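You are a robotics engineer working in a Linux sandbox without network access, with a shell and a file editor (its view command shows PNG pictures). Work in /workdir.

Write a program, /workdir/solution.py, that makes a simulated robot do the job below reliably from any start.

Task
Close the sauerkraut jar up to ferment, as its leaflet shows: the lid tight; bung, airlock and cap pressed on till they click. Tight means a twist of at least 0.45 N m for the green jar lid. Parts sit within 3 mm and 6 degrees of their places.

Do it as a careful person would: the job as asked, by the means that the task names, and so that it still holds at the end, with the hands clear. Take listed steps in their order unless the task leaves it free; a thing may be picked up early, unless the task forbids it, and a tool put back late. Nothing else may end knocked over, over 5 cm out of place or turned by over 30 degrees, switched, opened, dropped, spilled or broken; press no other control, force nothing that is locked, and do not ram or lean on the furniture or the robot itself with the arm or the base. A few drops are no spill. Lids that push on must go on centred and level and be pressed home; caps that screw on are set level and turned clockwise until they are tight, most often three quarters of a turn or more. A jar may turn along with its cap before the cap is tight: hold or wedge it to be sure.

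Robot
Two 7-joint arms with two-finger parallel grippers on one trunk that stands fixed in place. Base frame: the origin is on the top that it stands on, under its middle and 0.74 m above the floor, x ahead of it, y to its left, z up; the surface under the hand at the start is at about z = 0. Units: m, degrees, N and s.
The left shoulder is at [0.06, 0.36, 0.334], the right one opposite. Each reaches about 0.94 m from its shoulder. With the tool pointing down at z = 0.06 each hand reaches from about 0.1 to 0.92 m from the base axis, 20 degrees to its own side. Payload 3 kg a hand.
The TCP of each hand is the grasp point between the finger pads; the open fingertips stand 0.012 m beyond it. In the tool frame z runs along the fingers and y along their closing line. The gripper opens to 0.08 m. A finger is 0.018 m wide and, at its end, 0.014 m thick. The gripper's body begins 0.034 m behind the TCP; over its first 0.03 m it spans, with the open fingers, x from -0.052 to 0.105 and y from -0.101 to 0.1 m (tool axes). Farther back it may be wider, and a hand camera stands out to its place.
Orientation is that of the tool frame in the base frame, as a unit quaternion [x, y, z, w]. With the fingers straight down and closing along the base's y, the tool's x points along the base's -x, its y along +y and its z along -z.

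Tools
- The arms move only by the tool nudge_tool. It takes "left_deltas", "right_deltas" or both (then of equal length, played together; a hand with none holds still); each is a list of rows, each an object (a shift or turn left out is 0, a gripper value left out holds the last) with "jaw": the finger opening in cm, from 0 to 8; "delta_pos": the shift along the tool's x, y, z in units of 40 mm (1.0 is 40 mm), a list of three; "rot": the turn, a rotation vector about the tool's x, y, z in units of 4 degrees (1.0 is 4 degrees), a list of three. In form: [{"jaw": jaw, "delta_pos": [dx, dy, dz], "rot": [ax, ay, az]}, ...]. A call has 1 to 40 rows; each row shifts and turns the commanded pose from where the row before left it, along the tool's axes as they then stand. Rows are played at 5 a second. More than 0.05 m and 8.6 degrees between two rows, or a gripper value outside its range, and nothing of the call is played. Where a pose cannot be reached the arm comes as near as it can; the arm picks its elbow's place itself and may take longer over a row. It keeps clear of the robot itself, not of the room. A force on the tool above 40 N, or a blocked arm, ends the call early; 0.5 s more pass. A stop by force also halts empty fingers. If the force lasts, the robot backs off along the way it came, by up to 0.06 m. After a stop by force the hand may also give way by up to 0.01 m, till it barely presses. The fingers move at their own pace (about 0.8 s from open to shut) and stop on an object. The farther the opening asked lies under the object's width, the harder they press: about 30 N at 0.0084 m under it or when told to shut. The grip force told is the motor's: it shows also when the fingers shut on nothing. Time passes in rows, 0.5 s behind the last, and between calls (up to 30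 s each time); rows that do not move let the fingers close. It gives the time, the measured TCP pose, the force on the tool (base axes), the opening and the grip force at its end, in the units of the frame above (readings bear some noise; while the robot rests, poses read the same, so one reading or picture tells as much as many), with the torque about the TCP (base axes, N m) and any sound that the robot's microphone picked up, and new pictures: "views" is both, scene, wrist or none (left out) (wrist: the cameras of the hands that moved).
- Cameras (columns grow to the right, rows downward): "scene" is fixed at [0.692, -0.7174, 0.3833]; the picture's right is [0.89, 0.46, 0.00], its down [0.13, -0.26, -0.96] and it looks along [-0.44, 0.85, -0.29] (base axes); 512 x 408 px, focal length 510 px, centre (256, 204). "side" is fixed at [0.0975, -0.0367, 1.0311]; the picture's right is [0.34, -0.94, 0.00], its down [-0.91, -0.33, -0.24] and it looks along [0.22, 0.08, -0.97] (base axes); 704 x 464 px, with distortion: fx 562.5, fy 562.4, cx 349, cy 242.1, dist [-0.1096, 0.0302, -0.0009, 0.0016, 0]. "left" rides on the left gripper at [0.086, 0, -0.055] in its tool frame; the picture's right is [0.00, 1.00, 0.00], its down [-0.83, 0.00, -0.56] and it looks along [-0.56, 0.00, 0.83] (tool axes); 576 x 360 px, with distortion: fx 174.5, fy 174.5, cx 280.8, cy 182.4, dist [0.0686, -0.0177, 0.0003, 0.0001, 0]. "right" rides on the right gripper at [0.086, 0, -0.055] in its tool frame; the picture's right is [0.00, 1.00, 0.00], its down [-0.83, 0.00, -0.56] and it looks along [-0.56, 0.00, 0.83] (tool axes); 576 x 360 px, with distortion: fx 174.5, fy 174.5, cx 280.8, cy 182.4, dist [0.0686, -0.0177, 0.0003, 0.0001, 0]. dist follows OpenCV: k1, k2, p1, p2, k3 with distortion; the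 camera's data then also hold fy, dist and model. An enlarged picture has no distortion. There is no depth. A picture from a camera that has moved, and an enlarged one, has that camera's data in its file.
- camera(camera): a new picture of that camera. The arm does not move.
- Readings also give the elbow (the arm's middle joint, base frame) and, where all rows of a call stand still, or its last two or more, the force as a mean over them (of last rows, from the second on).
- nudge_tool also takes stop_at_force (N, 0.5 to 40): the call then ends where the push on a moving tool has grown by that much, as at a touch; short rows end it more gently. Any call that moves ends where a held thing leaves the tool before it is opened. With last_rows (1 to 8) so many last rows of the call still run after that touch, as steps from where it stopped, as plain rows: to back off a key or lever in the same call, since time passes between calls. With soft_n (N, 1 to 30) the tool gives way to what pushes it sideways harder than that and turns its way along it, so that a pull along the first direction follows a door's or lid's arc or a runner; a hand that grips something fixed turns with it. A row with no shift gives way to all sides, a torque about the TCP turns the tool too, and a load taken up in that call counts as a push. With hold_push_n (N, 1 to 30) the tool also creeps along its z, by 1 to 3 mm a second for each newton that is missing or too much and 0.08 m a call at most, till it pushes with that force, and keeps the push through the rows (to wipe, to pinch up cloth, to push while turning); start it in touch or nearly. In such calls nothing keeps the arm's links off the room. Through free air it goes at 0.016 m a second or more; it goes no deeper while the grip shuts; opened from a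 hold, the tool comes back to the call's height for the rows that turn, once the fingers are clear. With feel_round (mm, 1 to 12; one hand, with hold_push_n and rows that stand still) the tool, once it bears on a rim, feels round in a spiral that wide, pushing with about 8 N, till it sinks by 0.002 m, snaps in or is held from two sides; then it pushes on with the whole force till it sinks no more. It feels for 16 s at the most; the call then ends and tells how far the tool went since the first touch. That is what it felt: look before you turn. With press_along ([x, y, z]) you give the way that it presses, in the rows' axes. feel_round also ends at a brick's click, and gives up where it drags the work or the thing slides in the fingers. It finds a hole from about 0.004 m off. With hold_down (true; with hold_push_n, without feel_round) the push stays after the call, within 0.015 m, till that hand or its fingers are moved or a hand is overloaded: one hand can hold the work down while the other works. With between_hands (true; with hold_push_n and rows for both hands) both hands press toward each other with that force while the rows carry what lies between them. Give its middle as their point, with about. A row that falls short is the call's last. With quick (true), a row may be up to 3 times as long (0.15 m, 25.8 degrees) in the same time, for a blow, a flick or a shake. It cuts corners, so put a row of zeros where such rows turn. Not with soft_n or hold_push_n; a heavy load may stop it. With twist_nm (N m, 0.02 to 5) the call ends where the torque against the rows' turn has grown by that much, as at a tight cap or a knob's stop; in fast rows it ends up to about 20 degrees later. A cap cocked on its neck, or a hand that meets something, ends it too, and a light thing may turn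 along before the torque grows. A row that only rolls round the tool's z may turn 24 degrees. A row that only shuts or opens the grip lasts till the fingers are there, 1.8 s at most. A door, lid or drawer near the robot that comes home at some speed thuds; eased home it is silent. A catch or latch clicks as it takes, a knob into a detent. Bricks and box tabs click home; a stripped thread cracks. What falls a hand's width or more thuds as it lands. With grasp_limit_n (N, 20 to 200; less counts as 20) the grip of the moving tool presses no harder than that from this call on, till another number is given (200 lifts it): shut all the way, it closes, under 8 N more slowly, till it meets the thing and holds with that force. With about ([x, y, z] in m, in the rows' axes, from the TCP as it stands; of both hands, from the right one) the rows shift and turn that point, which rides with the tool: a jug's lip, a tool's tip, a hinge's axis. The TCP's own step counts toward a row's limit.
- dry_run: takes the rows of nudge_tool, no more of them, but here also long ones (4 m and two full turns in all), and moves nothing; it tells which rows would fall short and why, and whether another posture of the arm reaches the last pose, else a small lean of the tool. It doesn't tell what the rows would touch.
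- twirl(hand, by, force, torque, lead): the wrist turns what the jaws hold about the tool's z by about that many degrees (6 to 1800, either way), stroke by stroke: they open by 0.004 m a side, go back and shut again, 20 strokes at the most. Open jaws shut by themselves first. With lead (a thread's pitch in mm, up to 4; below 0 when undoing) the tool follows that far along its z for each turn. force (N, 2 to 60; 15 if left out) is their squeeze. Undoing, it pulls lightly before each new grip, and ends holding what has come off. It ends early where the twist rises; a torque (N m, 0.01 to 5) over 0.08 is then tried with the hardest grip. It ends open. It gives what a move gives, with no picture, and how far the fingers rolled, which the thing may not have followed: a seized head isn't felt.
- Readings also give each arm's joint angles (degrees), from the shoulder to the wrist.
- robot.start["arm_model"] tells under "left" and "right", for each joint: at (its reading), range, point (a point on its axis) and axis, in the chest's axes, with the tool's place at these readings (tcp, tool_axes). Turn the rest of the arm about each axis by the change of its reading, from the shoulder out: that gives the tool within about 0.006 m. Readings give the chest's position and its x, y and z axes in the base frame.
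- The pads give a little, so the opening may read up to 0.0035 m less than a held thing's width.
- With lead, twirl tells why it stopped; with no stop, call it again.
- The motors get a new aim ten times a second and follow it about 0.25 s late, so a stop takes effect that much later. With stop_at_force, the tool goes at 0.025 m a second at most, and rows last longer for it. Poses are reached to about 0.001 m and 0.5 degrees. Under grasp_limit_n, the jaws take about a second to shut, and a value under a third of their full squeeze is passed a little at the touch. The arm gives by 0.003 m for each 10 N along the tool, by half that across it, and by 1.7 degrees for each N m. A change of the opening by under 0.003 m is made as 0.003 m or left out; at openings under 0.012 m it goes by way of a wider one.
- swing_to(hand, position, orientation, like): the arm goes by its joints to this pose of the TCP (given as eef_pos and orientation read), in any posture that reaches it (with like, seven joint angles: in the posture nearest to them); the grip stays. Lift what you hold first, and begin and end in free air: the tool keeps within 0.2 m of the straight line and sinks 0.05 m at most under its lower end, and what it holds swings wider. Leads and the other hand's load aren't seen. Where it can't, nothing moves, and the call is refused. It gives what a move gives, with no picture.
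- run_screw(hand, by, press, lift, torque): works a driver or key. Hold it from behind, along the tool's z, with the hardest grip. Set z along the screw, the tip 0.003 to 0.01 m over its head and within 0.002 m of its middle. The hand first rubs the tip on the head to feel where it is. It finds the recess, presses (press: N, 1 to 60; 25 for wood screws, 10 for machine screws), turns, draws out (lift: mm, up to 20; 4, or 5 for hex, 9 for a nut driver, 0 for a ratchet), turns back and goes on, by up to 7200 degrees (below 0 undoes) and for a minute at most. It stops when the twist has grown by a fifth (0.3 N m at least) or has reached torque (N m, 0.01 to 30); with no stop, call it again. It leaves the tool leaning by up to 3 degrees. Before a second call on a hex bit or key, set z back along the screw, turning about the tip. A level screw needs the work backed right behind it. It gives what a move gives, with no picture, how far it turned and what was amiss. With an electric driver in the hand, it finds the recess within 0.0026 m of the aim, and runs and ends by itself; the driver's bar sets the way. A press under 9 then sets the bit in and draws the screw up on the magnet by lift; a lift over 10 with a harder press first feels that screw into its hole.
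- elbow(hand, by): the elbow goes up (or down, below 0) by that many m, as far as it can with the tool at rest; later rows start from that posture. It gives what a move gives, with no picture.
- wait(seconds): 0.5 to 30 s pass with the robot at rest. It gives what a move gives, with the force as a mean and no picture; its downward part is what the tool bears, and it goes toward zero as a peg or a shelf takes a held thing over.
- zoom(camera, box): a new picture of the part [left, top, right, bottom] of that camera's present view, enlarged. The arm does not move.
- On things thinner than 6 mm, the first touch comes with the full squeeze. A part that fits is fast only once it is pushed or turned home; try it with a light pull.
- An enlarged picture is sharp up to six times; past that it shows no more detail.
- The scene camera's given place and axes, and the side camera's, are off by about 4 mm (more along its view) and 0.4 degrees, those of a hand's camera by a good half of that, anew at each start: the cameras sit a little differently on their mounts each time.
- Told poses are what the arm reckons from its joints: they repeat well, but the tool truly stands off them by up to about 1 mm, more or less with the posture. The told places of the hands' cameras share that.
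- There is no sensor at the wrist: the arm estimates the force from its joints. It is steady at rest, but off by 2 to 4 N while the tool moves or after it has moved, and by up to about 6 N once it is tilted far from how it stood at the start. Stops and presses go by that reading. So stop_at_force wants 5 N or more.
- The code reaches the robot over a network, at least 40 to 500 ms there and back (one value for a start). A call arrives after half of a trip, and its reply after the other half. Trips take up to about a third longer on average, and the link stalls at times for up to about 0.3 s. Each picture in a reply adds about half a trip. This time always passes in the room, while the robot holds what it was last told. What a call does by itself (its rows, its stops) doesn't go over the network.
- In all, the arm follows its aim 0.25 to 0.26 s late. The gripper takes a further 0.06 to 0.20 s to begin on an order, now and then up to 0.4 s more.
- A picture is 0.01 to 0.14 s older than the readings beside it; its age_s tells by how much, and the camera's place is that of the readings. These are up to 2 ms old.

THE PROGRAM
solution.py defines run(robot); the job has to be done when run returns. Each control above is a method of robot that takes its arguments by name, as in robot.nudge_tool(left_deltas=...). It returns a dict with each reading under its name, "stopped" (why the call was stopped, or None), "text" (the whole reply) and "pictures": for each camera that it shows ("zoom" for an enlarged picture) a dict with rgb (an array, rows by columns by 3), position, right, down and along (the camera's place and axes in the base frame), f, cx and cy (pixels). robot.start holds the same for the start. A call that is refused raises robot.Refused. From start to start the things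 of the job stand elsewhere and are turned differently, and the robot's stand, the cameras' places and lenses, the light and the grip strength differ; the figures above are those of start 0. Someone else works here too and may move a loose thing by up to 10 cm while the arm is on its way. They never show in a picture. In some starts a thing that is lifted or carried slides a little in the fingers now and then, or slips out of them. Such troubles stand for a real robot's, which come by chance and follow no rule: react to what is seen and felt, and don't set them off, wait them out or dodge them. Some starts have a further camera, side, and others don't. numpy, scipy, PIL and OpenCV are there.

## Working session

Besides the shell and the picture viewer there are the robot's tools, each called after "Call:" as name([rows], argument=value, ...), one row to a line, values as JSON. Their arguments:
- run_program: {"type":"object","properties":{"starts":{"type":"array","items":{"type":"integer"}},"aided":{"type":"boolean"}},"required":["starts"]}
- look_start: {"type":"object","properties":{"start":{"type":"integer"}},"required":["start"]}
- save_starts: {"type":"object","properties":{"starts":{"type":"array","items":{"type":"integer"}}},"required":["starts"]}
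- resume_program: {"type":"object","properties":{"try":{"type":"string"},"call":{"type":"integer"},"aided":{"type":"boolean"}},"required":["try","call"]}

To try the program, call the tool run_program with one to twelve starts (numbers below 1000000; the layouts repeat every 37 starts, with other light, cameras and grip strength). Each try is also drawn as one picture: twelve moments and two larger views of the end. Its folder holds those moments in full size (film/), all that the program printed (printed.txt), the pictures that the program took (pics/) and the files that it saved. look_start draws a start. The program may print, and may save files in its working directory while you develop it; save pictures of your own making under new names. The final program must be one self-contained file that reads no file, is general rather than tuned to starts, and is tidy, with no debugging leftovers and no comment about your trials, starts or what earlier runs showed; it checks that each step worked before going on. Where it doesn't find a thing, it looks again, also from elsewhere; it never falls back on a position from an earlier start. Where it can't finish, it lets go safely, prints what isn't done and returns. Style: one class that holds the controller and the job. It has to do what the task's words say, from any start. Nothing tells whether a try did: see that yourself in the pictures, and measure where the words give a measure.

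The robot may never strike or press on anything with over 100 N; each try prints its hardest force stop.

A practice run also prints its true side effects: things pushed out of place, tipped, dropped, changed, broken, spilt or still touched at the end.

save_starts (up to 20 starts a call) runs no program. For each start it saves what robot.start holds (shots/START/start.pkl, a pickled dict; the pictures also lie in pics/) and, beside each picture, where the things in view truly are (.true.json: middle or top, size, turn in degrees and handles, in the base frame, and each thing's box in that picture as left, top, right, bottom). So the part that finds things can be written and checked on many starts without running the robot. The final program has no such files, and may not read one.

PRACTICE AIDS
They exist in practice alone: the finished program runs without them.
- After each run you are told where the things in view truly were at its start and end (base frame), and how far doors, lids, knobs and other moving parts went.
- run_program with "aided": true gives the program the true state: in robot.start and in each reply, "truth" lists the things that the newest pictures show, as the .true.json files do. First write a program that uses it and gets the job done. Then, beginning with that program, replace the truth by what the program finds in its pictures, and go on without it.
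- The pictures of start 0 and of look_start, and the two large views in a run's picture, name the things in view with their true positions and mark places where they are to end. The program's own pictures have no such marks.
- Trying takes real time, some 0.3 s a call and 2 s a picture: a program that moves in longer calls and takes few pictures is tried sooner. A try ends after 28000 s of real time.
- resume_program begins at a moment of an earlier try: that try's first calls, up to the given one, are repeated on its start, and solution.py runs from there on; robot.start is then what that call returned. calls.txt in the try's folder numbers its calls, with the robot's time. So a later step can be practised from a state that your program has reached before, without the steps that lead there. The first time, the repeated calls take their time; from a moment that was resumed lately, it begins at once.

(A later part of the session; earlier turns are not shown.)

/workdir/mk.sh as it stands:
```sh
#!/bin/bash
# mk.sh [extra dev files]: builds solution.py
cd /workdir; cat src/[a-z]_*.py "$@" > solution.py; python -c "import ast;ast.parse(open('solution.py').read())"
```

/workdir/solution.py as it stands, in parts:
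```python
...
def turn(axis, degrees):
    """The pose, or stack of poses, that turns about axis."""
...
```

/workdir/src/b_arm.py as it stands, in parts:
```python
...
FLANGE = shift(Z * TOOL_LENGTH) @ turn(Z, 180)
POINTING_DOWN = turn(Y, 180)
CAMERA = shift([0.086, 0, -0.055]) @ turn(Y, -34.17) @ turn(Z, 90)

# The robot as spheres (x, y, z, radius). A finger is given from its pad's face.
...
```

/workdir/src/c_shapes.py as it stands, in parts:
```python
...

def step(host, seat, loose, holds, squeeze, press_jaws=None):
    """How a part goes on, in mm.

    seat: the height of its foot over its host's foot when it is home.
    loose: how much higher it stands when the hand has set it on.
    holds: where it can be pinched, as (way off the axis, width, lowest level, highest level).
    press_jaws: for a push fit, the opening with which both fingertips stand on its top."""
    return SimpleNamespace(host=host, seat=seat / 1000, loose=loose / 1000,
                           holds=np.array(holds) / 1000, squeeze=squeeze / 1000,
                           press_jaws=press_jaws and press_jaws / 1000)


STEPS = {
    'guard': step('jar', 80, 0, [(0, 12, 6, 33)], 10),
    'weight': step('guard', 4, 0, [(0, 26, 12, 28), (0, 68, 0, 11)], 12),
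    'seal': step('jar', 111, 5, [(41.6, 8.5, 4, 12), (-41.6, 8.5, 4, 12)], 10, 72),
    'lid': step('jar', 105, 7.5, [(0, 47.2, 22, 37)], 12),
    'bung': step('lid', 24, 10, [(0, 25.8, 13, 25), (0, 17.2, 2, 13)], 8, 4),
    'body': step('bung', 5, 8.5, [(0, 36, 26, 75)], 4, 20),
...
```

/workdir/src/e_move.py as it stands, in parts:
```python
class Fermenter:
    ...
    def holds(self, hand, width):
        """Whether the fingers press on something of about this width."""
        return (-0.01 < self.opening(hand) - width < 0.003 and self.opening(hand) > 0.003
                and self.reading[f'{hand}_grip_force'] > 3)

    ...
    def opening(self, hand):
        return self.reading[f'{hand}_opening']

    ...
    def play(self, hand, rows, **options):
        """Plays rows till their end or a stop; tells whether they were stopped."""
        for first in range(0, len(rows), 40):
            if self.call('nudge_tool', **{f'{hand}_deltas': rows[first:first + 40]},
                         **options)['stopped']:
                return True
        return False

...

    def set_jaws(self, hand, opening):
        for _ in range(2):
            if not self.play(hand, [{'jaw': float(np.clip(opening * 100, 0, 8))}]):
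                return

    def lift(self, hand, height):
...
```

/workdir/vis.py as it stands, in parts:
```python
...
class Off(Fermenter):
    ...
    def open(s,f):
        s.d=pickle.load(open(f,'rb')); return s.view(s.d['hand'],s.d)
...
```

```bash
cd /workdir; sed -n 1,270p src/g_job.py
```

```text
    # ----- Taking a part -----

    def seat(self, name, above=0):
        step = STEPS[name]
        return self.poses[step.host] @ shift(Z * (step.seat + above))

    def off_seat(self, name):
        """How far a part is beside its seat and above it, and how much it leans."""
        pose = np.linalg.inv(self.seat(name)) @ self.placed()[name]
        return np.hypot(*pose[:2, 3]), pose[2, 3], angle_between(pose[:3, 2], Z)

    def stack_top(self):
        return max(self.poses[name][2, 3] + SHAPES[name].height for name in self.stack)

    def clear_height(self, name):
        """How far over its seat a part just clears the jar and all that is on it."""
        return self.stack_top() + 0.004 - self.seat(name)[2, 3]

    def ways_to_hold(self, name, pose, grips, opening):
        """The tool poses of grips all round a part's axis, and what their lack of room costs."""
        heading = np.degrees(np.arctan2(pose[1, 2], pose[0, 2]))
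        frame = shift(pose[:3, 3]) @ turn(Z, heading) @ turn(Y, angle_between(pose[:3, 2], Z))
        tools = frame @ SPINS @ grips[:, None]
        spheres = hand_spheres(opening)
        room = (tools[..., 2, :3] @ spheres[:, :3].T + tools[..., 2, 3:] - spheres[:, 3]).min(-1)
        free = (room > 0) & (tools[..., 2, 2] < 0.1)
        room[~free] = -1
        room[free] = self.hand_room(tools[free], opening, (name,))
        return tools, np.where(room > 0.0003, 0.002 / (np.abs(room) + 0.001), np.inf)

    def grip_options(self, name, pose, goal):
        """For each hold, tilt and hand, the grip that has most room at a pose and at a goal."""
        reach = {hand: 16 * np.sum((pose[:3, 3] - SHOULDER[hand]) ** 2) for hand in HANDS}
        for hold in STEPS[name].holds:
            grips, tilts, costs = grips_on(name, *hold)
            width = hold[1]
            puts, put_costs = self.ways_to_hold(name, goal, grips, width + 0.005)
            put_costs = np.maximum(put_costs, self.ways_to_hold(name, goal, grips, width)[1])
            for play, extra in ((0.012, 0), (0.005, 0.7)):
                opening = min(width + play, 0.08)
                takes, take_costs = self.ways_to_hold(name, pose, grips, opening)
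                totals = costs + extra + take_costs.min(1) + put_costs.min(1) / 3
                for tilt in np.unique(tilts[np.isfinite(totals)]):
                    best = np.where(tilts == tilt, totals, np.inf).argmin()
                    for hand in HANDS:
                        yield SimpleNamespace(
                            hand=hand, width=width, opening=opening, rank=totals[best] + reach[hand],
                            cost=costs[best] + extra + reach[hand], takes=takes[best], puts=puts[best],
                            take_costs=take_costs[best], put_costs=put_costs[best] / 3)

    def choose_grip(self, name, pose, goal, rise):
        """The best grip with which a hand can take a part and bring it down to a goal, or None."""
        choices = []
        for grip in sorted(self.grip_options(name, pose, goal), key=lambda option: option.rank):
            if len(choices) == 8 or any(choice.cost < grip.rank + 2 for choice in choices):
                break
            tracks = np.stack([shift(0.07 * way_out(grip.takes)) @ grip.takes, grip.takes], 1)
            try:
                taking, spin, grip.joints = self.best_posture(grip.hand, tracks, grip.take_costs, PARKED)
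                putting, _, _ = self.best_posture(
                    grip.hand, shift([Z * rise, Z * 0]) @ grip.puts[:, None], grip.put_costs, PARKED)
            except self.Trouble:
                continue
            grip.cost += taking + putting
            grip.pose = np.linalg.inv(pose) @ grip.takes[spin]
            choices.append(grip)
        return min(choices, key=lambda choice: choice.cost, default=None)

    def seating_grip(self, name, pose):
        loose = STEPS[name].loose
        return self.choose_grip(name, pose, self.seat(name, loose),
                                self.clear_height(name) + 0.025 - loose)

    def take(self, name, grip, tries):
        """Looks at a part once more, grips it and lifts it, for so many tries at its seat."""
        hand = grip.hand
        self.park(OTHER[hand])
        if self.hand_room(arm_frames(hand, grip.joints)[0, 7], 0.08) < 0.012:
            self.set_jaws(hand, grip.opening)
        self.swing(hand, grip.joints)
        pose = self.look_at(hand, name, [self.poses[name]], (3, 3, 2, 3, 3, 3))
        if pose is None:
            raise self.Trouble(f'the {name} is not where it was')
        self.note(name, pose)
        tool = pose @ grip.pose
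        if self.hand_room(tool, grip.opening, (name,)) < -0.002:
            raise self.Trouble(f'there is no room for the fingers at the {name}')
        self.set_jaws(hand, grip.opening)
        self.glide(hand, shift(0.035 * way_out(tool)) @ tool, 0.004, stop_at_force=7)
        if self.glide(hand, tool, 0.004, stop_at_force=7):
            self.glide(hand, tool, 0.002, stop_at_force=7)
        if np.linalg.norm(self.tool(hand)[:3, 3] - tool[:3, 3]) > 0.003:
            raise self.Trouble(f'the fingers met something on their way to the {name}')
        self.set_jaws(hand, grip.width - STEPS[name].squeeze)
        if not self.holds(hand, grip.width):
            self.set_jaws(hand, grip.opening)
            raise self.Trouble(f'the fingers did not close on the {name}')
        self.hand = hand
        self.load = SimpleNamespace(hand=hand, name=name, pose=np.linalg.inv(grip.pose),
                                    width=grip.width, tries_left=tries)
        del self.poses[name]
        self.lift(hand, 0.07)

    def free_rests(self, name):
        """Poses at which a part can be let go just over open table, to stand or to lie.

        One that stands on its head need only be turned till it falls onto its side."""
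        shape, now = SHAPES[name], self.placed()[name]
        x, y = grid(np.arange(0.3, 0.53, 0.02), np.arange(-0.42, 0.47, 0.02))
        spots = np.c_[x, y, 0 * x + BOARD / 2]
        room = np.min([distance(SHAPES[other], local(pose, spots))
                       for other, pose in self.poses.items() if other != name], 0)
        merits = np.minimum(room, 0.11) - np.linalg.norm(spots - now[:3, 3], axis=1) / 8
        merits[room < shape.reach + 0.01] = -np.inf
        ways = list(SPINS[::3] @ turn(Y, 105 if now[2, 2] < -0.9 else 90))
        ways += [np.eye(4)] * int(shape.rests[0][0] < 1)
        for _ in range(3):
            spot = spots[merits.argmax()]
            if np.isfinite(merits.max()):
                for pose in shift(spot) @ ways @ shift(-shape.middle):
                    yield shift(Z * (DROP - underside(name, pose))) @ pose
            merits[np.linalg.norm(spots - spot, axis=1) < 0.09] = -np.inf

    def lay_anew(self, name):
        """Lays a part elsewhere, so that it can be gripped the way that its seat needs."""
        plans = []
        for rest in self.free_rests(name):
            first = self.choose_grip(name, self.poses[name], rest, 0.05)
            second = first and self.seating_grip(name, shift(Z * -DROP) @ rest)
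            if second:
                plans.append((first.cost + second.cost, first, rest))
        if not plans:
            return self.drag(name)
        plans.sort(key=lambda plan: plan[0])
        self.take(name, plans[0][1], 0)
        self.put_down([rest for _, _, rest in plans])

    def drag(self, name):
        """Draws a part out to where a grip gets at it, with the shut fingertips on its top."""
        shape, pose = SHAPES[name], self.poses[name]
        moves = shift(np.vstack(ring([0.02, 0.04], 0, 8)))
        grips = [self.choose_grip(name, move @ pose, move @ pose, 0.05) for move in moves]
        if not any(grips):
            raise self.Trouble(f'the {name} cannot be gripped as it lies')
        best = np.argmin([grip.cost if grip else np.inf for grip in grips])
        hand, way = grips[best].hand, unit(moves[best, :3, 3])
        top = carry(pose, shape.middle[None])[0] - 0.011 * way
        top[2] = carry(pose, ring(*shape.profile.T))[..., 2].max() + 0.012
        tools = shift(top) @ np.vstack(SPINS @ POINTING_DOWN @ turn(Y, [0, 15, -15])[:, None])
        room = self.hand_room(tools, 0, (name,))
        costs = np.where(room > 0.002, 0.01 / np.abs(room) + 90 * (1 + tools[:, 2, 2]), np.inf)
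        self.park(OTHER[hand])
        self.set_jaws(hand, 0.004)
        _, index, joints = self.best_posture(hand, shift([Z * 0.05, Z * 0]) @ tools[:, None], costs)
        self.swing(hand, joints)
        self.glide(hand, shift(Z * 0.006) @ tools[index], 0.004, stop_at_force=7)
        self.glide(hand, shift(Z * -0.006) @ tools[index], 0.001, stop_at_force=5)
        self.glide(hand, shift(0.036 * way - 0.0015 * Z) @ self.tool(hand), 0.002, stop_at_force=15)
        self.poses[name] = shift(0.025 * way) @ pose
        self.glide(hand, shift(Z * 0.006) @ self.tool(hand), 0.001)
        self.lift(hand, 0.05)
        self.set_jaws(hand, 0.08)

    def pick(self, name):
        for _ in range(4):
            self.inspect(name)
            grip = self.seating_grip(name, self.poses[name])
            if grip:
                if grip.pose[2, 0] > BLIND:
                    self.hover(grip.hand)
                    self.check_host(grip.hand, STEPS[name].host)
                return self.take(name, grip, 3)
            self.lay_anew(name)
        raise self.Trouble(f'the {name} does not stay as it is laid')

    # ----- Putting it on -----

    def holding(self, goal):
        """The tool pose, turned as little as can be, that puts the load's axis on a goal's."""
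        tool = self.tool(self.load.hand)
        held = tool @ self.load.pose
        return shift(goal[:3, 3]) @ swivel(held[:3, 2], goal[:3, 2]) @ shift(-held[:3, 3]) @ tool

    def carry_over(self, goal, rise):
        """Brings the load to that far above a goal, in a posture from which it can go down."""
        hand, name = self.load.hand, self.load.name
        tools, costs = self.ways_to_hold(name, shift(Z * 0.004) @ goal,
                                         np.linalg.inv(self.load.pose)[None], self.load.width + 0.005)
        tracks = shift([Z * (rise - 0.004), Z * -0.004]) @ tools[0, :, None]
        self.swing(hand, self.best_posture(hand, tracks, costs[0])[2])

    def check_load(self):
        """Measures how the part sits between the fingers; it may have slid or swung in them."""
        hand, name = self.load.hand, self.load.name
        tool = self.tool(hand)
        squash = (self.opening(hand) + 0.0013) / self.load.width if name == 'bung' else 1
        frame = tool @ np.diag([1, squash, 1, 1])
        drop, swing = grid(np.arange(0, 0.018, 0.0035), (0, -12, 12))
        slides = shift(np.outer(drop, -tool[2, :3] * [1, 0, 1])) @ turn(Y, swing)
        pose = self.look_at(hand, name, frame @ slides @ self.load.pose, (3, 1, 3, 2, 8, 2))
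        if pose is None:
            raise self.Trouble(f'the {name} does not sit right in the fingers')
        self.load.pose = (np.linalg.inv(tool) @ pose @ np.linalg.inv(frame @ self.load.pose)
                          @ tool @ self.load.pose)

    def check_host(self, hand, host):
        """Measures the thing that a part goes on; looks for the jar if it has been moved."""
        lean = 2 if host == 'body' else 0.3
        pose = self.look_at(hand, host, [self.poses[host]], (5, 5, 1.5, lean, lean, lean))
        if pose is None:
            self.shunned[hand].append(self.joints(hand))
            self.find_again([other for other in self.stack if SHAPES[other].radius > 0.03][-1])
            raise self.Trouble('the jar is not where it was')
        self.note(host, pose)

    def set_on(self, name):
        """Lines the load up over its seat, lowers it and lets it go.

        A push fit is lowered till it rests on its seat. Any other part is let go a hair above,
        since a bump would make what lies in the jar slide."""
        hand, step, clear = self.load.hand, STEPS[name], self.clear_height(name)
        lowest = -0.004 if step.press_jaws else step.loose + 0.0018
        self.carry_over(self.seat(name, step.loose), clear + 0.025 - step.loose)
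        for offset in [0 * X, 0 * X, *ring(0.0013, 0, 4)[:, 0]]:
            self.check_load()
            if np.linalg.inv(self.load.pose)[2, 0] < BLIND + 0.1:
                self.check_host(hand, step.host)
            for _ in range(2):
                if self.glide(hand, self.holding(shift(offset) @ self.seat(name, clear)), 0.004,
                              stop_at_force=7) and self.off_seat(name)[1] > clear + 0.002:
                    raise self.Trouble(f'the {name} met something over the jar')
            touched = self.glide(hand, self.holding(shift(offset) @ self.seat(name, lowest)), 0.0018,
                                 stop_at_force=6)
            if step.press_jaws and not touched:
                raise self.Trouble(f'the {name} finds no seat')
            if not touched or self.off_seat(name)[1] < step.loose + 0.0028:
                self.stack.append(name)
                return self.let_go()
            self.glide(hand, self.holding(self.seat(name, clear + 0.025)), 0.006)
        raise self.Trouble(f'the {name} does not go down to its seat')

    def put_down(self, rests=None):
        """Lays the load on the table, at the first of the rests that the arm can bring it to."""
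        hand, name = self.load.hand, self.load.name
        held = self.placed()[name]
        for rest in rests or sorted(self.free_rests(name),
                                    key=lambda rest: angle_between(rest[:3, 2], held[:3, 2])):
            try:
                self.carry_over(rest, 0.05)
            except self.Trouble:
                if not self.load or self.reading['stopped']:
                    raise
                continue
            tool = self.holding(rest)
            depth = min(DROP + 0.002, self.hand_room(tool, self.load.width + 0.007) - 0.001)
            self.glide(hand, shift(Z * -depth) @ tool, 0.002, stop_at_force=6)
            self.let_go()
            self.poses[name][2, 3] -= underside(name, self.poses[name])
            return
        raise self.Trouble(f'there is no place to lay the {name} down')

    def let_go(self):
        hand, name = self.load.hand, self.load.name
        self.poses[name], width = self.placed()[name], self.load.width
        self.load = None
        self.set_jaws(hand, width + 0.007)
        self.lift(hand, 0.06)
        self.set_jaws(hand, 0.08)
```

```bash
cd /workdir; sed -n 271,530p src/g_job.py; cat dev/log.py
```

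```text
    # ----- Pressing it home -----

    def upright(self, hand, point):
        """The tool pose at a point, pointing down and rolled as it is now."""
        tool = self.tool(hand)
        return shift(point) @ swivel(tool[:3, 2], -Z) @ shift(-tool[:3, 3]) @ tool

    def posture_over(self, hand, point):
        """A posture, with the hand pointing down, from which it can come down to a point."""
        tracks = shift([point + Z * 0.055, point]) @ (SPINS @ POINTING_DOWN)[:, None]
        return self.best_posture(hand, tracks, np.zeros(len(tracks)))[2]

    def hover(self, hand):
        """Brings a hand, pointing down, over the jar and all that is on it."""
        top, tool = np.array([*self.poses['jar'][:2, 3], self.stack_top()]), self.tool(hand)
        if tool[2, 2] < -0.99 and np.linalg.norm(tool[:3, 3] - top - Z * 0.055) < 0.05:
            self.glide(hand, self.upright(hand, top + Z * 0.055))
        else:
            self.park(OTHER[hand])
            self.swing(hand, self.posture_over(hand, top))

    def seen_on_seat(self, hand, name):
        """Measures a part on the jar and its host, if need be from several sides."""
        self.hover(hand)
        roll = 60 * np.sign(self.roll_left(hand).sum())
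        base = 'lid' if 'bung' in self.stack else 'jar'
        for _ in range(3):
            self.check_host(hand, STEPS[name].host if name == 'bell' else base)
            guesses = [self.seat(name, above) for above in (0, STEPS[name].loose)]
            slack = (4, 4, 0.5, 4, 4, 4) if name == 'bell' else (3, 3, 3, 4, 4, 4)
            pose = self.look_at(hand, name, guesses + [self.poses[name]], slack)
            if pose is not None:
                self.poses[name] = pose
                return True
            self.roll(hand, roll)
        return False

    def sits_well(self, hand, name):
        """Whether a part that has been set on is where it has to be, or can be pressed there."""
        if not self.seen_on_seat(hand, name):
            return False
        beside, above, lean = self.off_seat(name)
        if name == 'bell':
            return above < 0.005
        if STEPS[name].press_jaws:
            return beside < 0.004 and lean < 15 and above < STEPS[name].loose + 0.004
        if name == 'lid':
            return beside < 0.0025 and lean < 6 and above < 0.01
        return beside < 0.005 and lean < 5 and above < 0.003

    def press(self, hand, name):
        """Presses a part home with both fingertips on its top."""
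        top = carry(self.poses[name], Z[None] * SHAPES[name].height)[0] + 0.012 * Z
        self.set_jaws(hand, STEPS[name].press_jaws)
        self.glide(hand, self.upright(hand, top + 0.004 * Z), 0.008, stop_at_force=8)
        self.glide(hand, self.upright(hand, top - 0.003 * Z), 0.001)
        self.bear_on(hand, 27 if name == 'seal' else 35)
        foot = self.tool(hand)[2, 3] - 0.012 - SHAPES[name].height
        self.glide(hand, shift(Z * 0.012) @ self.tool(hand), 0.003)
        self.lift(hand, 0.04)
        self.set_jaws(hand, 0.08)
        if not self.clicked and (name != 'seal' or foot > self.seat(name)[2, 3] + 0.002):
            raise self.Trouble(f'the {name} does not go home')

    def shove(self, hand, name, middle, off):
        """Shoves a part in the jar to the middle by closing the fingers loosely round it."""
        width, (x, y, _) = STEPS[name].holds[0, 1], off @ self.tool(hand)[:3, :3]
        roll, (back, ahead) = np.degrees(np.arctan2(y, x)) % 180 - 90, self.roll_left(hand)
        self.roll(hand, roll + 180 * (roll < back) - 180 * (roll > ahead))
        self.set_jaws(hand, width + 0.011)
        for height in (0.025, 0.003, 0.003):
            self.glide(hand, self.upright(hand, middle + height * Z), 0.004, stop_at_force=7)
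        self.set_jaws(hand, width + 0.0004)
        self.set_jaws(hand, width + 0.008)

    def draw_bell(self, hand, middle, off):
        """Draws the bell toward the middle of the tube that it hangs on, with one fingertip."""
        off = off * min(1, 0.004 / np.linalg.norm(off))
        fingertip = self.tool(hand)[:3, :3] @ [0, self.opening(hand) / 2 + 0.007, 0.012]
        touch = middle + off / 2 - fingertip
        self.glide(hand, self.upright(hand, touch + 0.03 * Z))
        self.glide(hand, self.upright(hand, touch + 0.014 * Z), 0.004, stop_at_force=7)
        self.glide(hand, self.upright(hand, touch - 0.002 * Z), 0.0012, stop_at_force=5)
        if self.tool(hand)[2, 3] < touch[2] + 0.003:
            self.glide(hand, shift(Z * -0.001) @ self.tool(hand))
            self.glide(hand, shift(-off) @ self.tool(hand), 0.001)
        self.glide(hand, shift(Z * 0.015) @ self.tool(hand), 0.002)

    def centre(self, hand, name):
        """Brings a part that lies loose on its seat to the middle."""
        height = SHAPES[name].height
        for limit in np.linspace(0.0018 if name == 'bell' else 0.0012, 0.0026, 5):
            middle = self.seat(name, height)[:3, 3]
            off = (carry(self.poses[name], Z[None] * height)[0] - middle) * [1, 1, 0]
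            if np.linalg.norm(off) < limit:
                return
            if name == 'bell':
                self.draw_bell(hand, middle, off)
            else:
                self.shove(hand, name, middle, off)
            self.lift(hand, 0.04)
            self.set_jaws(hand, 0.08)
            if not self.seen_on_seat(hand, name):
                break
        raise self.Trouble(f'the {name} does not stay in the middle')

    # ----- The lid -----

    def roll(self, hand, degrees, lead=0):
        """Turns the tool about its z, along which it goes by lead a turn; tells how far it turned."""
        halfway, count = self.tool(hand) @ turn(Z, degrees / 2), int(abs(degrees) / 12) + 1
        step = degrees / count
        self.play(hand, [{'rot': [0, 0, step / 4], 'delta_pos': [0, 0, lead * step / 14.4]}] * count)
        return degrees / 2 + turn_of(np.linalg.inv(halfway) @ self.tool(hand))[2]

    def roll_left(self, hand):
        """How far the wrist can still turn counter-clockwise and clockwise."""
        return np.sort((ROLL_RANGE - self.joints(hand)[6]) * JOINT_SIGN[hand][6])

    def grip_lid(self, hand, stroke):
        """Takes the lid by its knob, with the wrist turned back for a stroke of so many degrees.

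        The fingertips stand on the lid, so that no push can make them slip. The arm takes up a
        fresh posture for each stroke, since the elbow wanders as the wrist rolls."""
        knob, width = self.poses['lid'][:3, 3] + KNOB * Z, STEPS['lid'].holds[0, 1]
        joints = self.posture_over(hand, knob + 0.005 * Z)
        joints[6] = np.clip(EASY_POSTURE[6] - JOINT_SIGN[hand][6] * stroke / 2, *ROLL_RANGE)
        self.swing(hand, joints)
        self.set_jaws(hand, width + 0.009)
        self.glide(hand, self.upright(hand, knob + 0.025 * Z))
        self.glide(hand, self.upright(hand, knob + 0.003 * Z), 0.004, stop_at_force=7)
        self.glide(hand, self.upright(hand, knob), 0.001, stop_at_force=9)
        self.set_jaws(hand, 0)
        if not self.holds(hand, width):
            raise self.Trouble('the fingers did not close on the lid')

    def leave_lid(self, hand):
        """Lets the lid go and looks how high it stands."""
        self.glide(hand, shift(Z * self.force(hand)[2] * 0.00025) @ self.tool(hand), 0.003)
        self.poses['lid'] = self.seat('lid', PITCH * self.thread_left / 360)
        self.note('lid', shift([*self.tool(hand)[:2, 3], self.poses['lid'][2, 3]]))
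        self.set_jaws(hand, 0.08)
        self.lift(hand, 0.05)
        if not self.seen_on_seat(hand, 'lid'):
            raise self.Trouble('the lid is not on the jar')
        return self.off_seat('lid')[1]

    def run_down(self, hand, push):
        """Turns the held lid down its thread, as far as the wrist goes; tells if it is at the end.

        The push keeps the jar from rocking, and from turning along on the table."""
        self.bear_on(hand, push)
        stroke = min(self.thread_left, self.roll_left(hand)[1])
        if stroke > 2:
            self.thread_left -= self.roll(hand, stroke, PITCH)
        return self.thread_left < 4 and not self.reading['stopped']

    def twist_tight(self, hand, push):
        """Turns the held lid on in small steps; tells whether the twist is surely enough.

        The push is doubled once the twist rises. Single readings of the twist are rough, so
        the fewer there are, the more their mean has to pass what is needed."""
        twists = []
        for _ in range(40):
            load = (2 * push, 0.8) if twists else (push, 2)
            if len(twists) == 14 or self.roll_left(hand)[1] < -4 or self.lean_on(hand, *load):
                break
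            twists.append(self.twist(hand))
            if np.mean(twists[-3:]) < TIGHT / 2:
                twists = []
            if any(np.mean(twists[-count:]) > TIGHT + 0.3 / np.sqrt(count)
                   for count in range(2, len(twists) + 1)):
                return True
        return False

    def screw_on(self, hand):
        for push in (12, 13, 13, 14, 15, 15):
            self.grip_lid(hand, self.thread_left + 90)
            tight = self.run_down(hand, push - 1) and self.twist_tight(hand, push)
            height = self.leave_lid(hand)
            if tight and height < 0.002:
                return
            self.thread_left = np.clip(self.thread_left, *np.maximum(
                (height + np.array([-0.002, 0.003])) / PITCH * 360, 0))
        raise self.Trouble('the lid does not get tight')

    # ----- The job -----

    def add(self, name):
        """Does what is still to do for a part, whether it is loose, in the hand or on its seat."""
        if name not in self.stack:
            if self.load and not self.load.tries_left:
                self.put_down()
            if not self.load:
                self.pick(name)
            self.load.tries_left -= 1
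            self.clicked, self.thread_left = False, THREAD
            self.set_on(name)
        if not self.sits_well(self.hand, name) and not self.clicked and self.thread_left >= THREAD:
            self.stack.remove(name)
            raise self.Trouble(f'the {name} does not sit right')
        if name == 'lid':
            self.screw_on(self.hand)
        elif STEPS[name].press_jaws:
            self.press(self.hand, name)
        else:
            self.centre(self.hand, name)
        self.poses[name] = shift(self.seat(name)[:3, 3])

    def back_off(self):
        """After a mishap: lets go of all but the load, and lifts the hands clear."""
        for hand in HANDS:
            empty = not self.load or self.load.hand != hand
            self.shunned[hand].append(self.joints(hand))
            if empty and self.reading[f'{hand}_grip_force'] > 3:
                self.set_jaws(hand, self.opening(hand) + 0.008)
            if self.travel_room(hand, self.joints(hand)[None])[0] < 0.015:
                self.lift(hand, 0.07)
            if empty and self.opening(hand) < 0.075:
                self.set_jaws(hand, 0.08)

    def persist(self, tries, action, *arguments):
        """Tries an action several times; gives None once it has worked, else what went wrong."""
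        self.shunned, mishap = {hand: [] for hand in HANDS}, None
        for _ in range(tries):
            try:
                if mishap:
                    self.back_off()
                return action(*arguments)
            except (self.Trouble, self.robot.Refused, ValueError, cv2.error) as trouble:
                mishap = trouble
        return mishap

    def withdraw(self):
        """Lays down what is still held and takes both hands away."""
        if self.load:
            self.put_down()
        for hand in HANDS:
            self.park(hand)

    def run(self):
        to_do = list(STEPS)
        mishap = self.persist(2, self.survey)
        while to_do and not mishap:
            mishap = self.persist(8, self.add, to_do[0])
            to_do = to_do[not mishap:]
        if mishap:
            print(f'Not done: {", ".join(to_do)}; {mishap}.')
            self.persist(2, self.back_off)
        if self.persist(4, self.withdraw):
            print('The hands could not be taken away.')


def run(robot):
    Fermenter(robot).run()


# ---------------- development wrapper ----------------
import pickle,time,sys,traceback
NAMES={'jar':'sauerkraut jar','guard':'cabbage guard','weight':'stoneware weight','seal':'jar seal','lid':'green jar lid','bung':'rubber bung','body':'airlock body','bell':'airlock bell','cap':'airlock cap','large board':'jar parts board','small board':'airlock board','leaflet':'fermenting jar leaflet'}
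np.set_printoptions(precision=1,suppress=True,linewidth=200)
class Proxy:
    def __init__(p,robot): p.r=robot; p.n=0; p.start=robot.start; p.Refused=robot.Refused; p.truth={}; p.off=np.zeros(2); p.note(robot.start)
    def note(p,r):
        for t in r.get('truth') or []:
            o=p.truth.get(t['name']); p.truth[t['name']]=t
            if o and np.linalg.norm(np.subtract(o['centre'],t['centre']))>0.004 and 's' in p.__dict__:
                k=[k for k in NAMES if NAMES[k]==t['name']][0]
                if not (p.s.load and p.s.load.name==k) and not (k in STEPS and o['centre'][2]>0.1): p.s.log('!! MOVED',k,o['centre'],o['tilt'],'->',t['centre'],t['tilt'])
        if 's' in p.__dict__ and 'guard' in p.s.stack and r.get('truth') and NAMES['guard'] in p.truth:
            o=np.round(np.subtract(p.truth[NAMES['guard']]['centre'],p.truth[NAMES['jar']]['centre'])[:2]*1000)
            if np.abs(o-p.off).max()>1.5: p.off=o; p.s.log('!! GUARD',o)
    def __getattr__(p,k):
        def f(**a):
            try: r=getattr(p.r,k)(**a)
            except p.Refused as e: p.s.log('   refused',k,a.get('hand'),np.array(a.get('like',0)),str(e)[:130]); raise
            p.n+=1; p.note(r); return r
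        return f
STATE=('hand','thread_left','clicked','camera','wood','poses','stack','load','unseen_height')
class Dev(Fermenter):
    def __init__(s,robot):
        Fermenter.__init__(s,Proxy(robot)); s.nv=0; s.troubles=[]; s.g=open('swings.txt','w'); s.robot.s=s; s.f=open('log.txt','w')
    def log(s,*a): print('[%d %.0f]'%(s.robot.n,s.reading['clock']),*a,file=s.f,flush=True)
    def mark(s,t): s.log('*',t)
    def state(s): return pickle.loads(pickle.dumps({k:getattr(s,k) for k in STATE}))
    def snap(s,tag):
        pickle.dump(dict(s.state(),reading={k:v for k,v in s.reading.items() if k!='pictures'},lens={h:{k:v for k,v in s.lens[h].items()} for h in HANDS}),open('s%03d_%s.pkl'%(s.robot.n,tag),'wb'))
    def call(s,control,**a):
        r=Fermenter.call(s,control,**a)
        if control=='swing_to': print(s.robot.n,a['hand'],np.array(a['like']),s.joints(a['hand']),file=s.g,flush=True)
        h=a.get('hand') or ('left' if 'left_deltas' in a else 'right')
        extra=[l[:260] for l in r['text'].split('\n') if l.strip() and not l.startswith(('clock','stops so far','head pan','left_','right_','chest','left joints','right joints','stopped'))]
        if r['stopped'] or extra or 'hold_push_n' in a: s.log('  ',control,h,{k:v for k,v in a.items() if 'deltas' not in k and k not in('position','orientation','like')},(r['stopped'] or '')[:70],extra,'F',s.force(h),'T',r[h+'_torque'],'at',s.tool(h)[:3,3]*1000,*((s.opening(h),r[h+'_grip_force']) if 'left the' in (r['stopped'] or '') else ()))
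        return r
    def view(s,hand,shot):
        v=Fermenter.view(s,hand,shot); v.n=s.nv
        v.d=dict(shot,hand=hand,tool=s.tool(hand),opening=s.opening(hand),joints={h:s.joints(h) for h in HANDS},truth=dict(s.robot.truth),state=s.state())
        pickle.dump(v.d,open('v%03d.pkl'%s.nv,'wb')); s.nv+=1
        return v
    def best_fit(s,view,name,guesses,slack):
        t0=time.process_time(); r=p,sup,fill=Fermenter.best_fit(s,view,name,guesses,slack); ok=sup+fill/5>0.72
        by=sys._getframe(2).f_code.co_name
        view.d.update(name=name,guesses=guesses,slack=slack,result=p if ok else None,by=by); pickle.dump(view.d,open('v%03d.pkl'%view.n,'wb'))
        c=carry(p,SHAPES[name].middle[None]*(0.5/0.65 if name=='body' else 1))[0]; t=s.robot.truth.get(NAMES.get(name))
        if SHAPES[name].table is None: c=p[:3,3]; t=t and dict(t,centre=[*t['centre'][:2],0])
        s.log('v%d'%view.n,by,name,'OK' if ok else 'NO','sup %.2f fill %.2f'%(sup,fill),'at',c*1000,'tilt %.1f'%angle_between(p[:3,2],Z),*(('err',(c-t['centre'])*1000,t['tilt']) if t else ()),'%.1fs'%(time.process_time()-t0))
        return r
    def take(s,name,grip,tries):
        s.snap('take_'+name); s.log('take',name,grip.hand,'tcp',grip.pose[:3,3]*1000,'tilt %d'%round(np.degrees(np.arctan2(-grip.pose[2,0],-grip.pose[2,2]))),'open',grip.opening,grip.joints)
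        Fermenter.take(s,name,grip,tries); s.log('held',s.opening(grip.hand),s.reading[grip.hand+'_grip_force'])
    def check_load(s):
        old=s.load.pose; Fermenter.check_load(s); m=SHAPES[s.load.name].middle[None]
        s.log('  in hand moved',(carry(s.load.pose,m)-carry(old,m))[0]*1000,turn_of(swivel(old[:3,2],s.load.pose[:3,2])))
    def let_go(s):
        s.log('* let go',np.array(s.off_seat(s.load.name))*[1000,1000,1]); Fermenter.let_go(s)
    def seen_on_seat(s,hand,name):
        r=Fermenter.seen_on_seat(s,hand,name); s.log('* off seat',name,r,np.array(s.off_seat(name))*[1000,1000,1]); return r
    def centre(s,hand,name):
        s.log('* centre',name,*s.bell(name)); n=s.robot.n; Fermenter.centre(s,hand,name)
        if n!=s.robot.n: s.log('* centred',name,*s.bell(name))
    def bell(s,k):
        T=s.robot.truth; h=SHAPES[k].height; o=(carry(s.poses[k],Z[None]*h)[0]-s.seat(k,h)[:3,3])*1000
        return (o,'true',np.subtract(T[NAMES[k]]['centre'],T[NAMES['body' if k=='bell' else 'jar']]['centre'])[:2]*1000,T[NAMES[k]]['tilt']) if T else (o,)
    def run_down(s,hand,push):
        s.tw=[]; r=Fermenter.run_down(s,hand,push); s.log('* run down',r,round(s.thread_left),s.force(hand)); return r
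    def screw_on(s,hand):
        Fermenter.screw_on(s,hand)
    def bear_on(s,hand,n):
        Fermenter.bear_on(s,hand,n)
        if sys._getframe(1).f_code.co_name=='press': k=s.stack[-1]; s.log('* press',s.force(hand),'%.1f'%(1000*(s.tool(hand)[2,3]-0.012-SHAPES[k].height-s.seat(k)[2,3])))
    def twist(s,hand):
        t=Fermenter.twist(s,hand); s.tw.append('%d/%d/%d'%(round(t*100),s.force(hand)[2],np.hypot(*s.force(hand)[:2]))); return t
    def yaws(s):
        if not s.robot.truth: return ''
        s.robot.camera(camera='scene'); T=s.robot.truth; return 'jar %d rel %d'%(T[NAMES['jar']]['yaw'],(T[NAMES['jar']]['yaw']-T[NAMES['lid']]['yaw'])%360)
    def grip_lid(s,hand,stroke):
        s.log('* grip lid',round(s.thread_left),s.yaws()); Fermenter.grip_lid(s,hand,stroke)
    def twist_tight(s,hand,push):
        s.tw=[]; r=Fermenter.twist_tight(s,hand,push); s.log('* TWIST',r,len(s.tw),' '.join(s.tw[-12:]),'z %.1f'%(s.tool(hand)[2,3]*1000),s.yaws()); return r
    def peek(s,hand):
        tool=s.tool(hand); top=s.poses['lid'][:3,3]+0.037*Z
        s.glide(hand,shift(top+0.075*Z-s.eye(hand)[:3,3]+0.03*Z)@tool); s.glide(hand,shift(top+0.075*Z-s.eye(hand)[:3,3])@s.tool(hand),0.008)
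        v=s.picture(hand,top-0.02*Z,0.014); g=s.poses['jar']@shift(Z*.08)
        lid,sup0=fit_edges(v,lambda p:s.edges(v,'lid',p),s.poses['lid'],Z*.03,np.array([.002,.002,.001,.2,.2,.2]),(14,7,3)); old=s.poses['lid']; s.poses['lid']=lid
        p,sup=max((fit_edges(v,lambda p:s.edges(v,'guard',p),shift(o)@g,Z*.033,np.array([.004,.004,.0005,.2,.2,.2]),(14,7,3)) for o in np.transpose(grid([-.002,0,.002],[-.002,0,.002],[0]))),key=lambda r:r[1].mean())
        s.poses['lid']=old; T=s.robot.truth
        s.log('* PEEK v%d'%v.n,(carry(p,Z[None]*.033)[0]-carry(lid,Z[None]*.03)[0])[:2]*1000,'%.2f %.2f'%(sup.mean(),sup0.mean()),T and np.subtract(T[NAMES['guard']]['centre'],T[NAMES['jar']]['centre'])[:2]*1000)
        s.lift(hand,0.03); s.glide(hand,tool)
    def lay_anew(s,name):
        s.log('* LAY ANEW',name); Fermenter.lay_anew(s,name)
    def drag(s,name):
        s.log('* LAY drag',name); Fermenter.drag(s,name)
    def add(s,name):
        s.snap('add_'+name); s.log('=== add',name)
        try: Fermenter.add(s,name)
        except Exception as e:
            s.log('* TROUBLE',repr(e)[:200],'' if isinstance(e,s.Trouble) else traceback.format_exc()[-600:]); s.troubles.append(str(e)[:60]); raise
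        final(s,[k for k in ('guard','weight',name) if k in s.stack],False)
def run(robot):
    s=Dev(robot)
    try: MAIN(s)
    except Exception as e:
        s.log(traceback.format_exc()[-500:]); s.snap('fail'); print('FAILED',repr(e))
    final(s); print(s.troubles)
def final(s,names=STEPS,pic=True):
    if not s.robot.truth: return
    if pic: s.robot.camera(camera='scene')
    T=s.robot.truth; j=np.array(T[NAMES['jar']]['centre'])
    s.log('FINAL' if pic else 'now',' '.join('%s %s t%d'%(k,np.int32(np.round((T[NAMES[k]]['centre']-j*[1,1,0])*1000)),T[NAMES[k]]['tilt']) for k in dict.fromkeys(names) if NAMES[k] in T))
def MAIN(s): s.run()
```

```bash
cd /workdir; cp -r src src_old6; python - <<'E'
import re
def sub(f,a,b):
    s=open(f).read(); assert s.count(a)==1,(f,a,s.count(a)); open(f,'w').write(s.replace(a,b))
c='src/c_shapes.py'; e='src/e_move.py'; g='src/g_job.py'
sub(c,'def step(host, seat, loose, holds, squeeze, press_jaws=None):','def step(host, seat, loose, holds, squeeze, press_jaws=None, grip=FULL_GRIP):')
sub(c,'''    press_jaws: for a push fit, the opening with which both fingertips stand on its top."""''','''    squeeze: how far under that width the fingers are told to close.
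    press_jaws: for a push fit, the opening with which both fingertips stand on its top.
    grip: the most that the fingers may press with, in N."""''')
sub(c,"press_jaws=press_jaws and press_jaws / 1000)","press_jaws=press_jaws and press_jaws / 1000, grip=grip)")
sub(c,"(0, 17.2, 2, 13)], 8, 4),","(0, 17.2, 2, 13)], 26, 4, grip=20),")
sub('src/b_arm.py',"POINTING_DOWN = turn(Y, 180)\n","POINTING_DOWN = turn(Y, 180)\nFULL_GRIP = 200\n")
sub(e,"""    def set_jaws(self, hand, opening):
        for _ in range(2):
            if not self.play(hand, [{'jaw': float(np.clip(opening * 100, 0, 8))}]):
                return
""","""    def set_jaws(self, hand, opening, grip=FULL_GRIP):
        rows = [{'jaw': float(np.clip(opening * 100, 0, 8))}]
        if self.play(hand, rows, grasp_limit_n=grip):
            self.play(hand, rows)
""")
sub(e,"(-0.01 < self.opening(hand) - width","(-0.012 < self.opening(hand) - width")
sub(g,"self.set_jaws(hand, grip.width - STEPS[name].squeeze)","self.set_jaws(hand, grip.width - STEPS[name].squeeze, STEPS[name].grip)")
E
./mk.sh; awk 'length>100{print FILENAME":"FNR": "$0}' src/*.py; python -m pyflakes solution.py 2>&1 | head
```

```text
src/c_shapes.py:34:         colour=colour, profile=profile, coloured=coloured, radius=radius, height=height, reach=reach,
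src/c_shapes.py:53:     return block(DARK_WOOD, [(half, half, 9), (-half, half, 9), (-half, -half, 9), (half, -half, 9)],
src/c_shapes.py:76:         (47.5, 0), (50.4, 0), (50.4, 21.9), (23.6, 21.9), (23.6, 37), (8.8, 37), (8.8, 18), (47.5, 18)]),
src/c_shapes.py:79:     'guard': turned((0.52, -0.21, 0.33), [(0, 0), (39, 0), (39, 4), (6, 4), (6, 31), (3.5, 35), (0, 35)]),
src/c_shapes.py:82:     'bell': turned((-0.1, -0.04, -0.72), [(8, 0), (10.5, 0), (10.5, 35), (0, 35), (0, 33), (8, 33)]),
src/c_shapes.py:126: LOOKOUTS = [('right', 0.38, -0.15), ('left', 0.34, 0.28), ('right', 0.3, 0.05), ('right', 0.3, -0.42),
src/c_shapes.py:140:     free = (distance(shape, carry(shift(Z * -0.001) @ grips, spheres[:, :3])) > spheres[:, 3]).all(1)
src/d_see.py:165:             move = (shift(pivot + step[:3]) @ turn(unit(step[3:]), np.degrees(np.linalg.norm(step[3:])))
src/e_move.py:80:         return [{'delta_pos': (part / count / 0.04).tolist(), 'rot': (rotation / count / 4).tolist()}
src/e_move.py:140:         other_frames = arm_frames(other, self.joints(other) if other_joints is None else other_joints)
src/e_move.py:148:         shoulder = np.linalg.norm(carry(frames[:, 1], BULGES)[:, :, None] - middles[:, None, 7:], axis=-1)
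src/e_move.py:286:         sights = shift(middle) @ turn(Z, heading) @ turn(Y, height - 90) @ shift(np.outer(far * span, Z))
src/e_move.py:290:         costs = np.where(self.hand_room(tools, self.opening(hand)) > 0.02, 2 * hidden + 3 * far, np.inf)
src/f_find.py:25:         sights = points[:, None] + np.arange(0.004, 0.16, 0.004)[:, None] * unit(eye - points)[:, None]
src/f_find.py:48:             pixels = np.clip(project(view, carry(poses, points))[0], 0, np.array(like.shape[::-1]) - 1)
src/f_find.py:102:             strayed = (30 * np.linalg.norm(np.diff(carry(np.array([pose, guesses[0]]), shape.middle[None]), axis=0))
src/f_find.py:104:             fits.append((cover / area + (support - 0.4).sum() / 100 - held * strayed, support.mean(),
src/f_find.py:138:             self.wood[hand] = np.median(sample(view.rgb, pixels)[sample(view.free, pixels) > 0.99], 0)
src/f_find.py:168:         return 'jar' in self.poses and distance(SHAPES['jar'], local(self.poses['jar'], middle))[0] < 0
src/g_job.py:48:                             hand=hand, width=width, opening=opening, rank=totals[best] + reach[hand],
src/g_job.py:49:                             cost=costs[best] + extra + reach[hand], takes=takes[best], puts=puts[best],
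src/g_job.py:60:                 taking, spin, grip.joints = self.best_posture(grip.hand, tracks, grip.take_costs, PARKED)
src/g_job.py:62:                     grip.hand, shift([Z * rise, Z * 0]) @ grip.puts[:, None], grip.put_costs, PARKED)
src/g_job.py:189:                                          np.linalg.inv(self.load.pose)[None], self.load.width + 0.005)
src/g_job.py:233:             touched = self.glide(hand, self.holding(shift(offset) @ self.seat(name, lowest)), 0.0018,
src/g_job.py:380:         """Turns the tool about its z, along which it goes by lead a turn; tells how far it turned."""
src/g_job.py:383:         self.play(hand, [{'rot': [0, 0, step / 4], 'delta_pos': [0, 0, lead * step / 14.4]}] * count)
python3.13: No module named pyflakes
```

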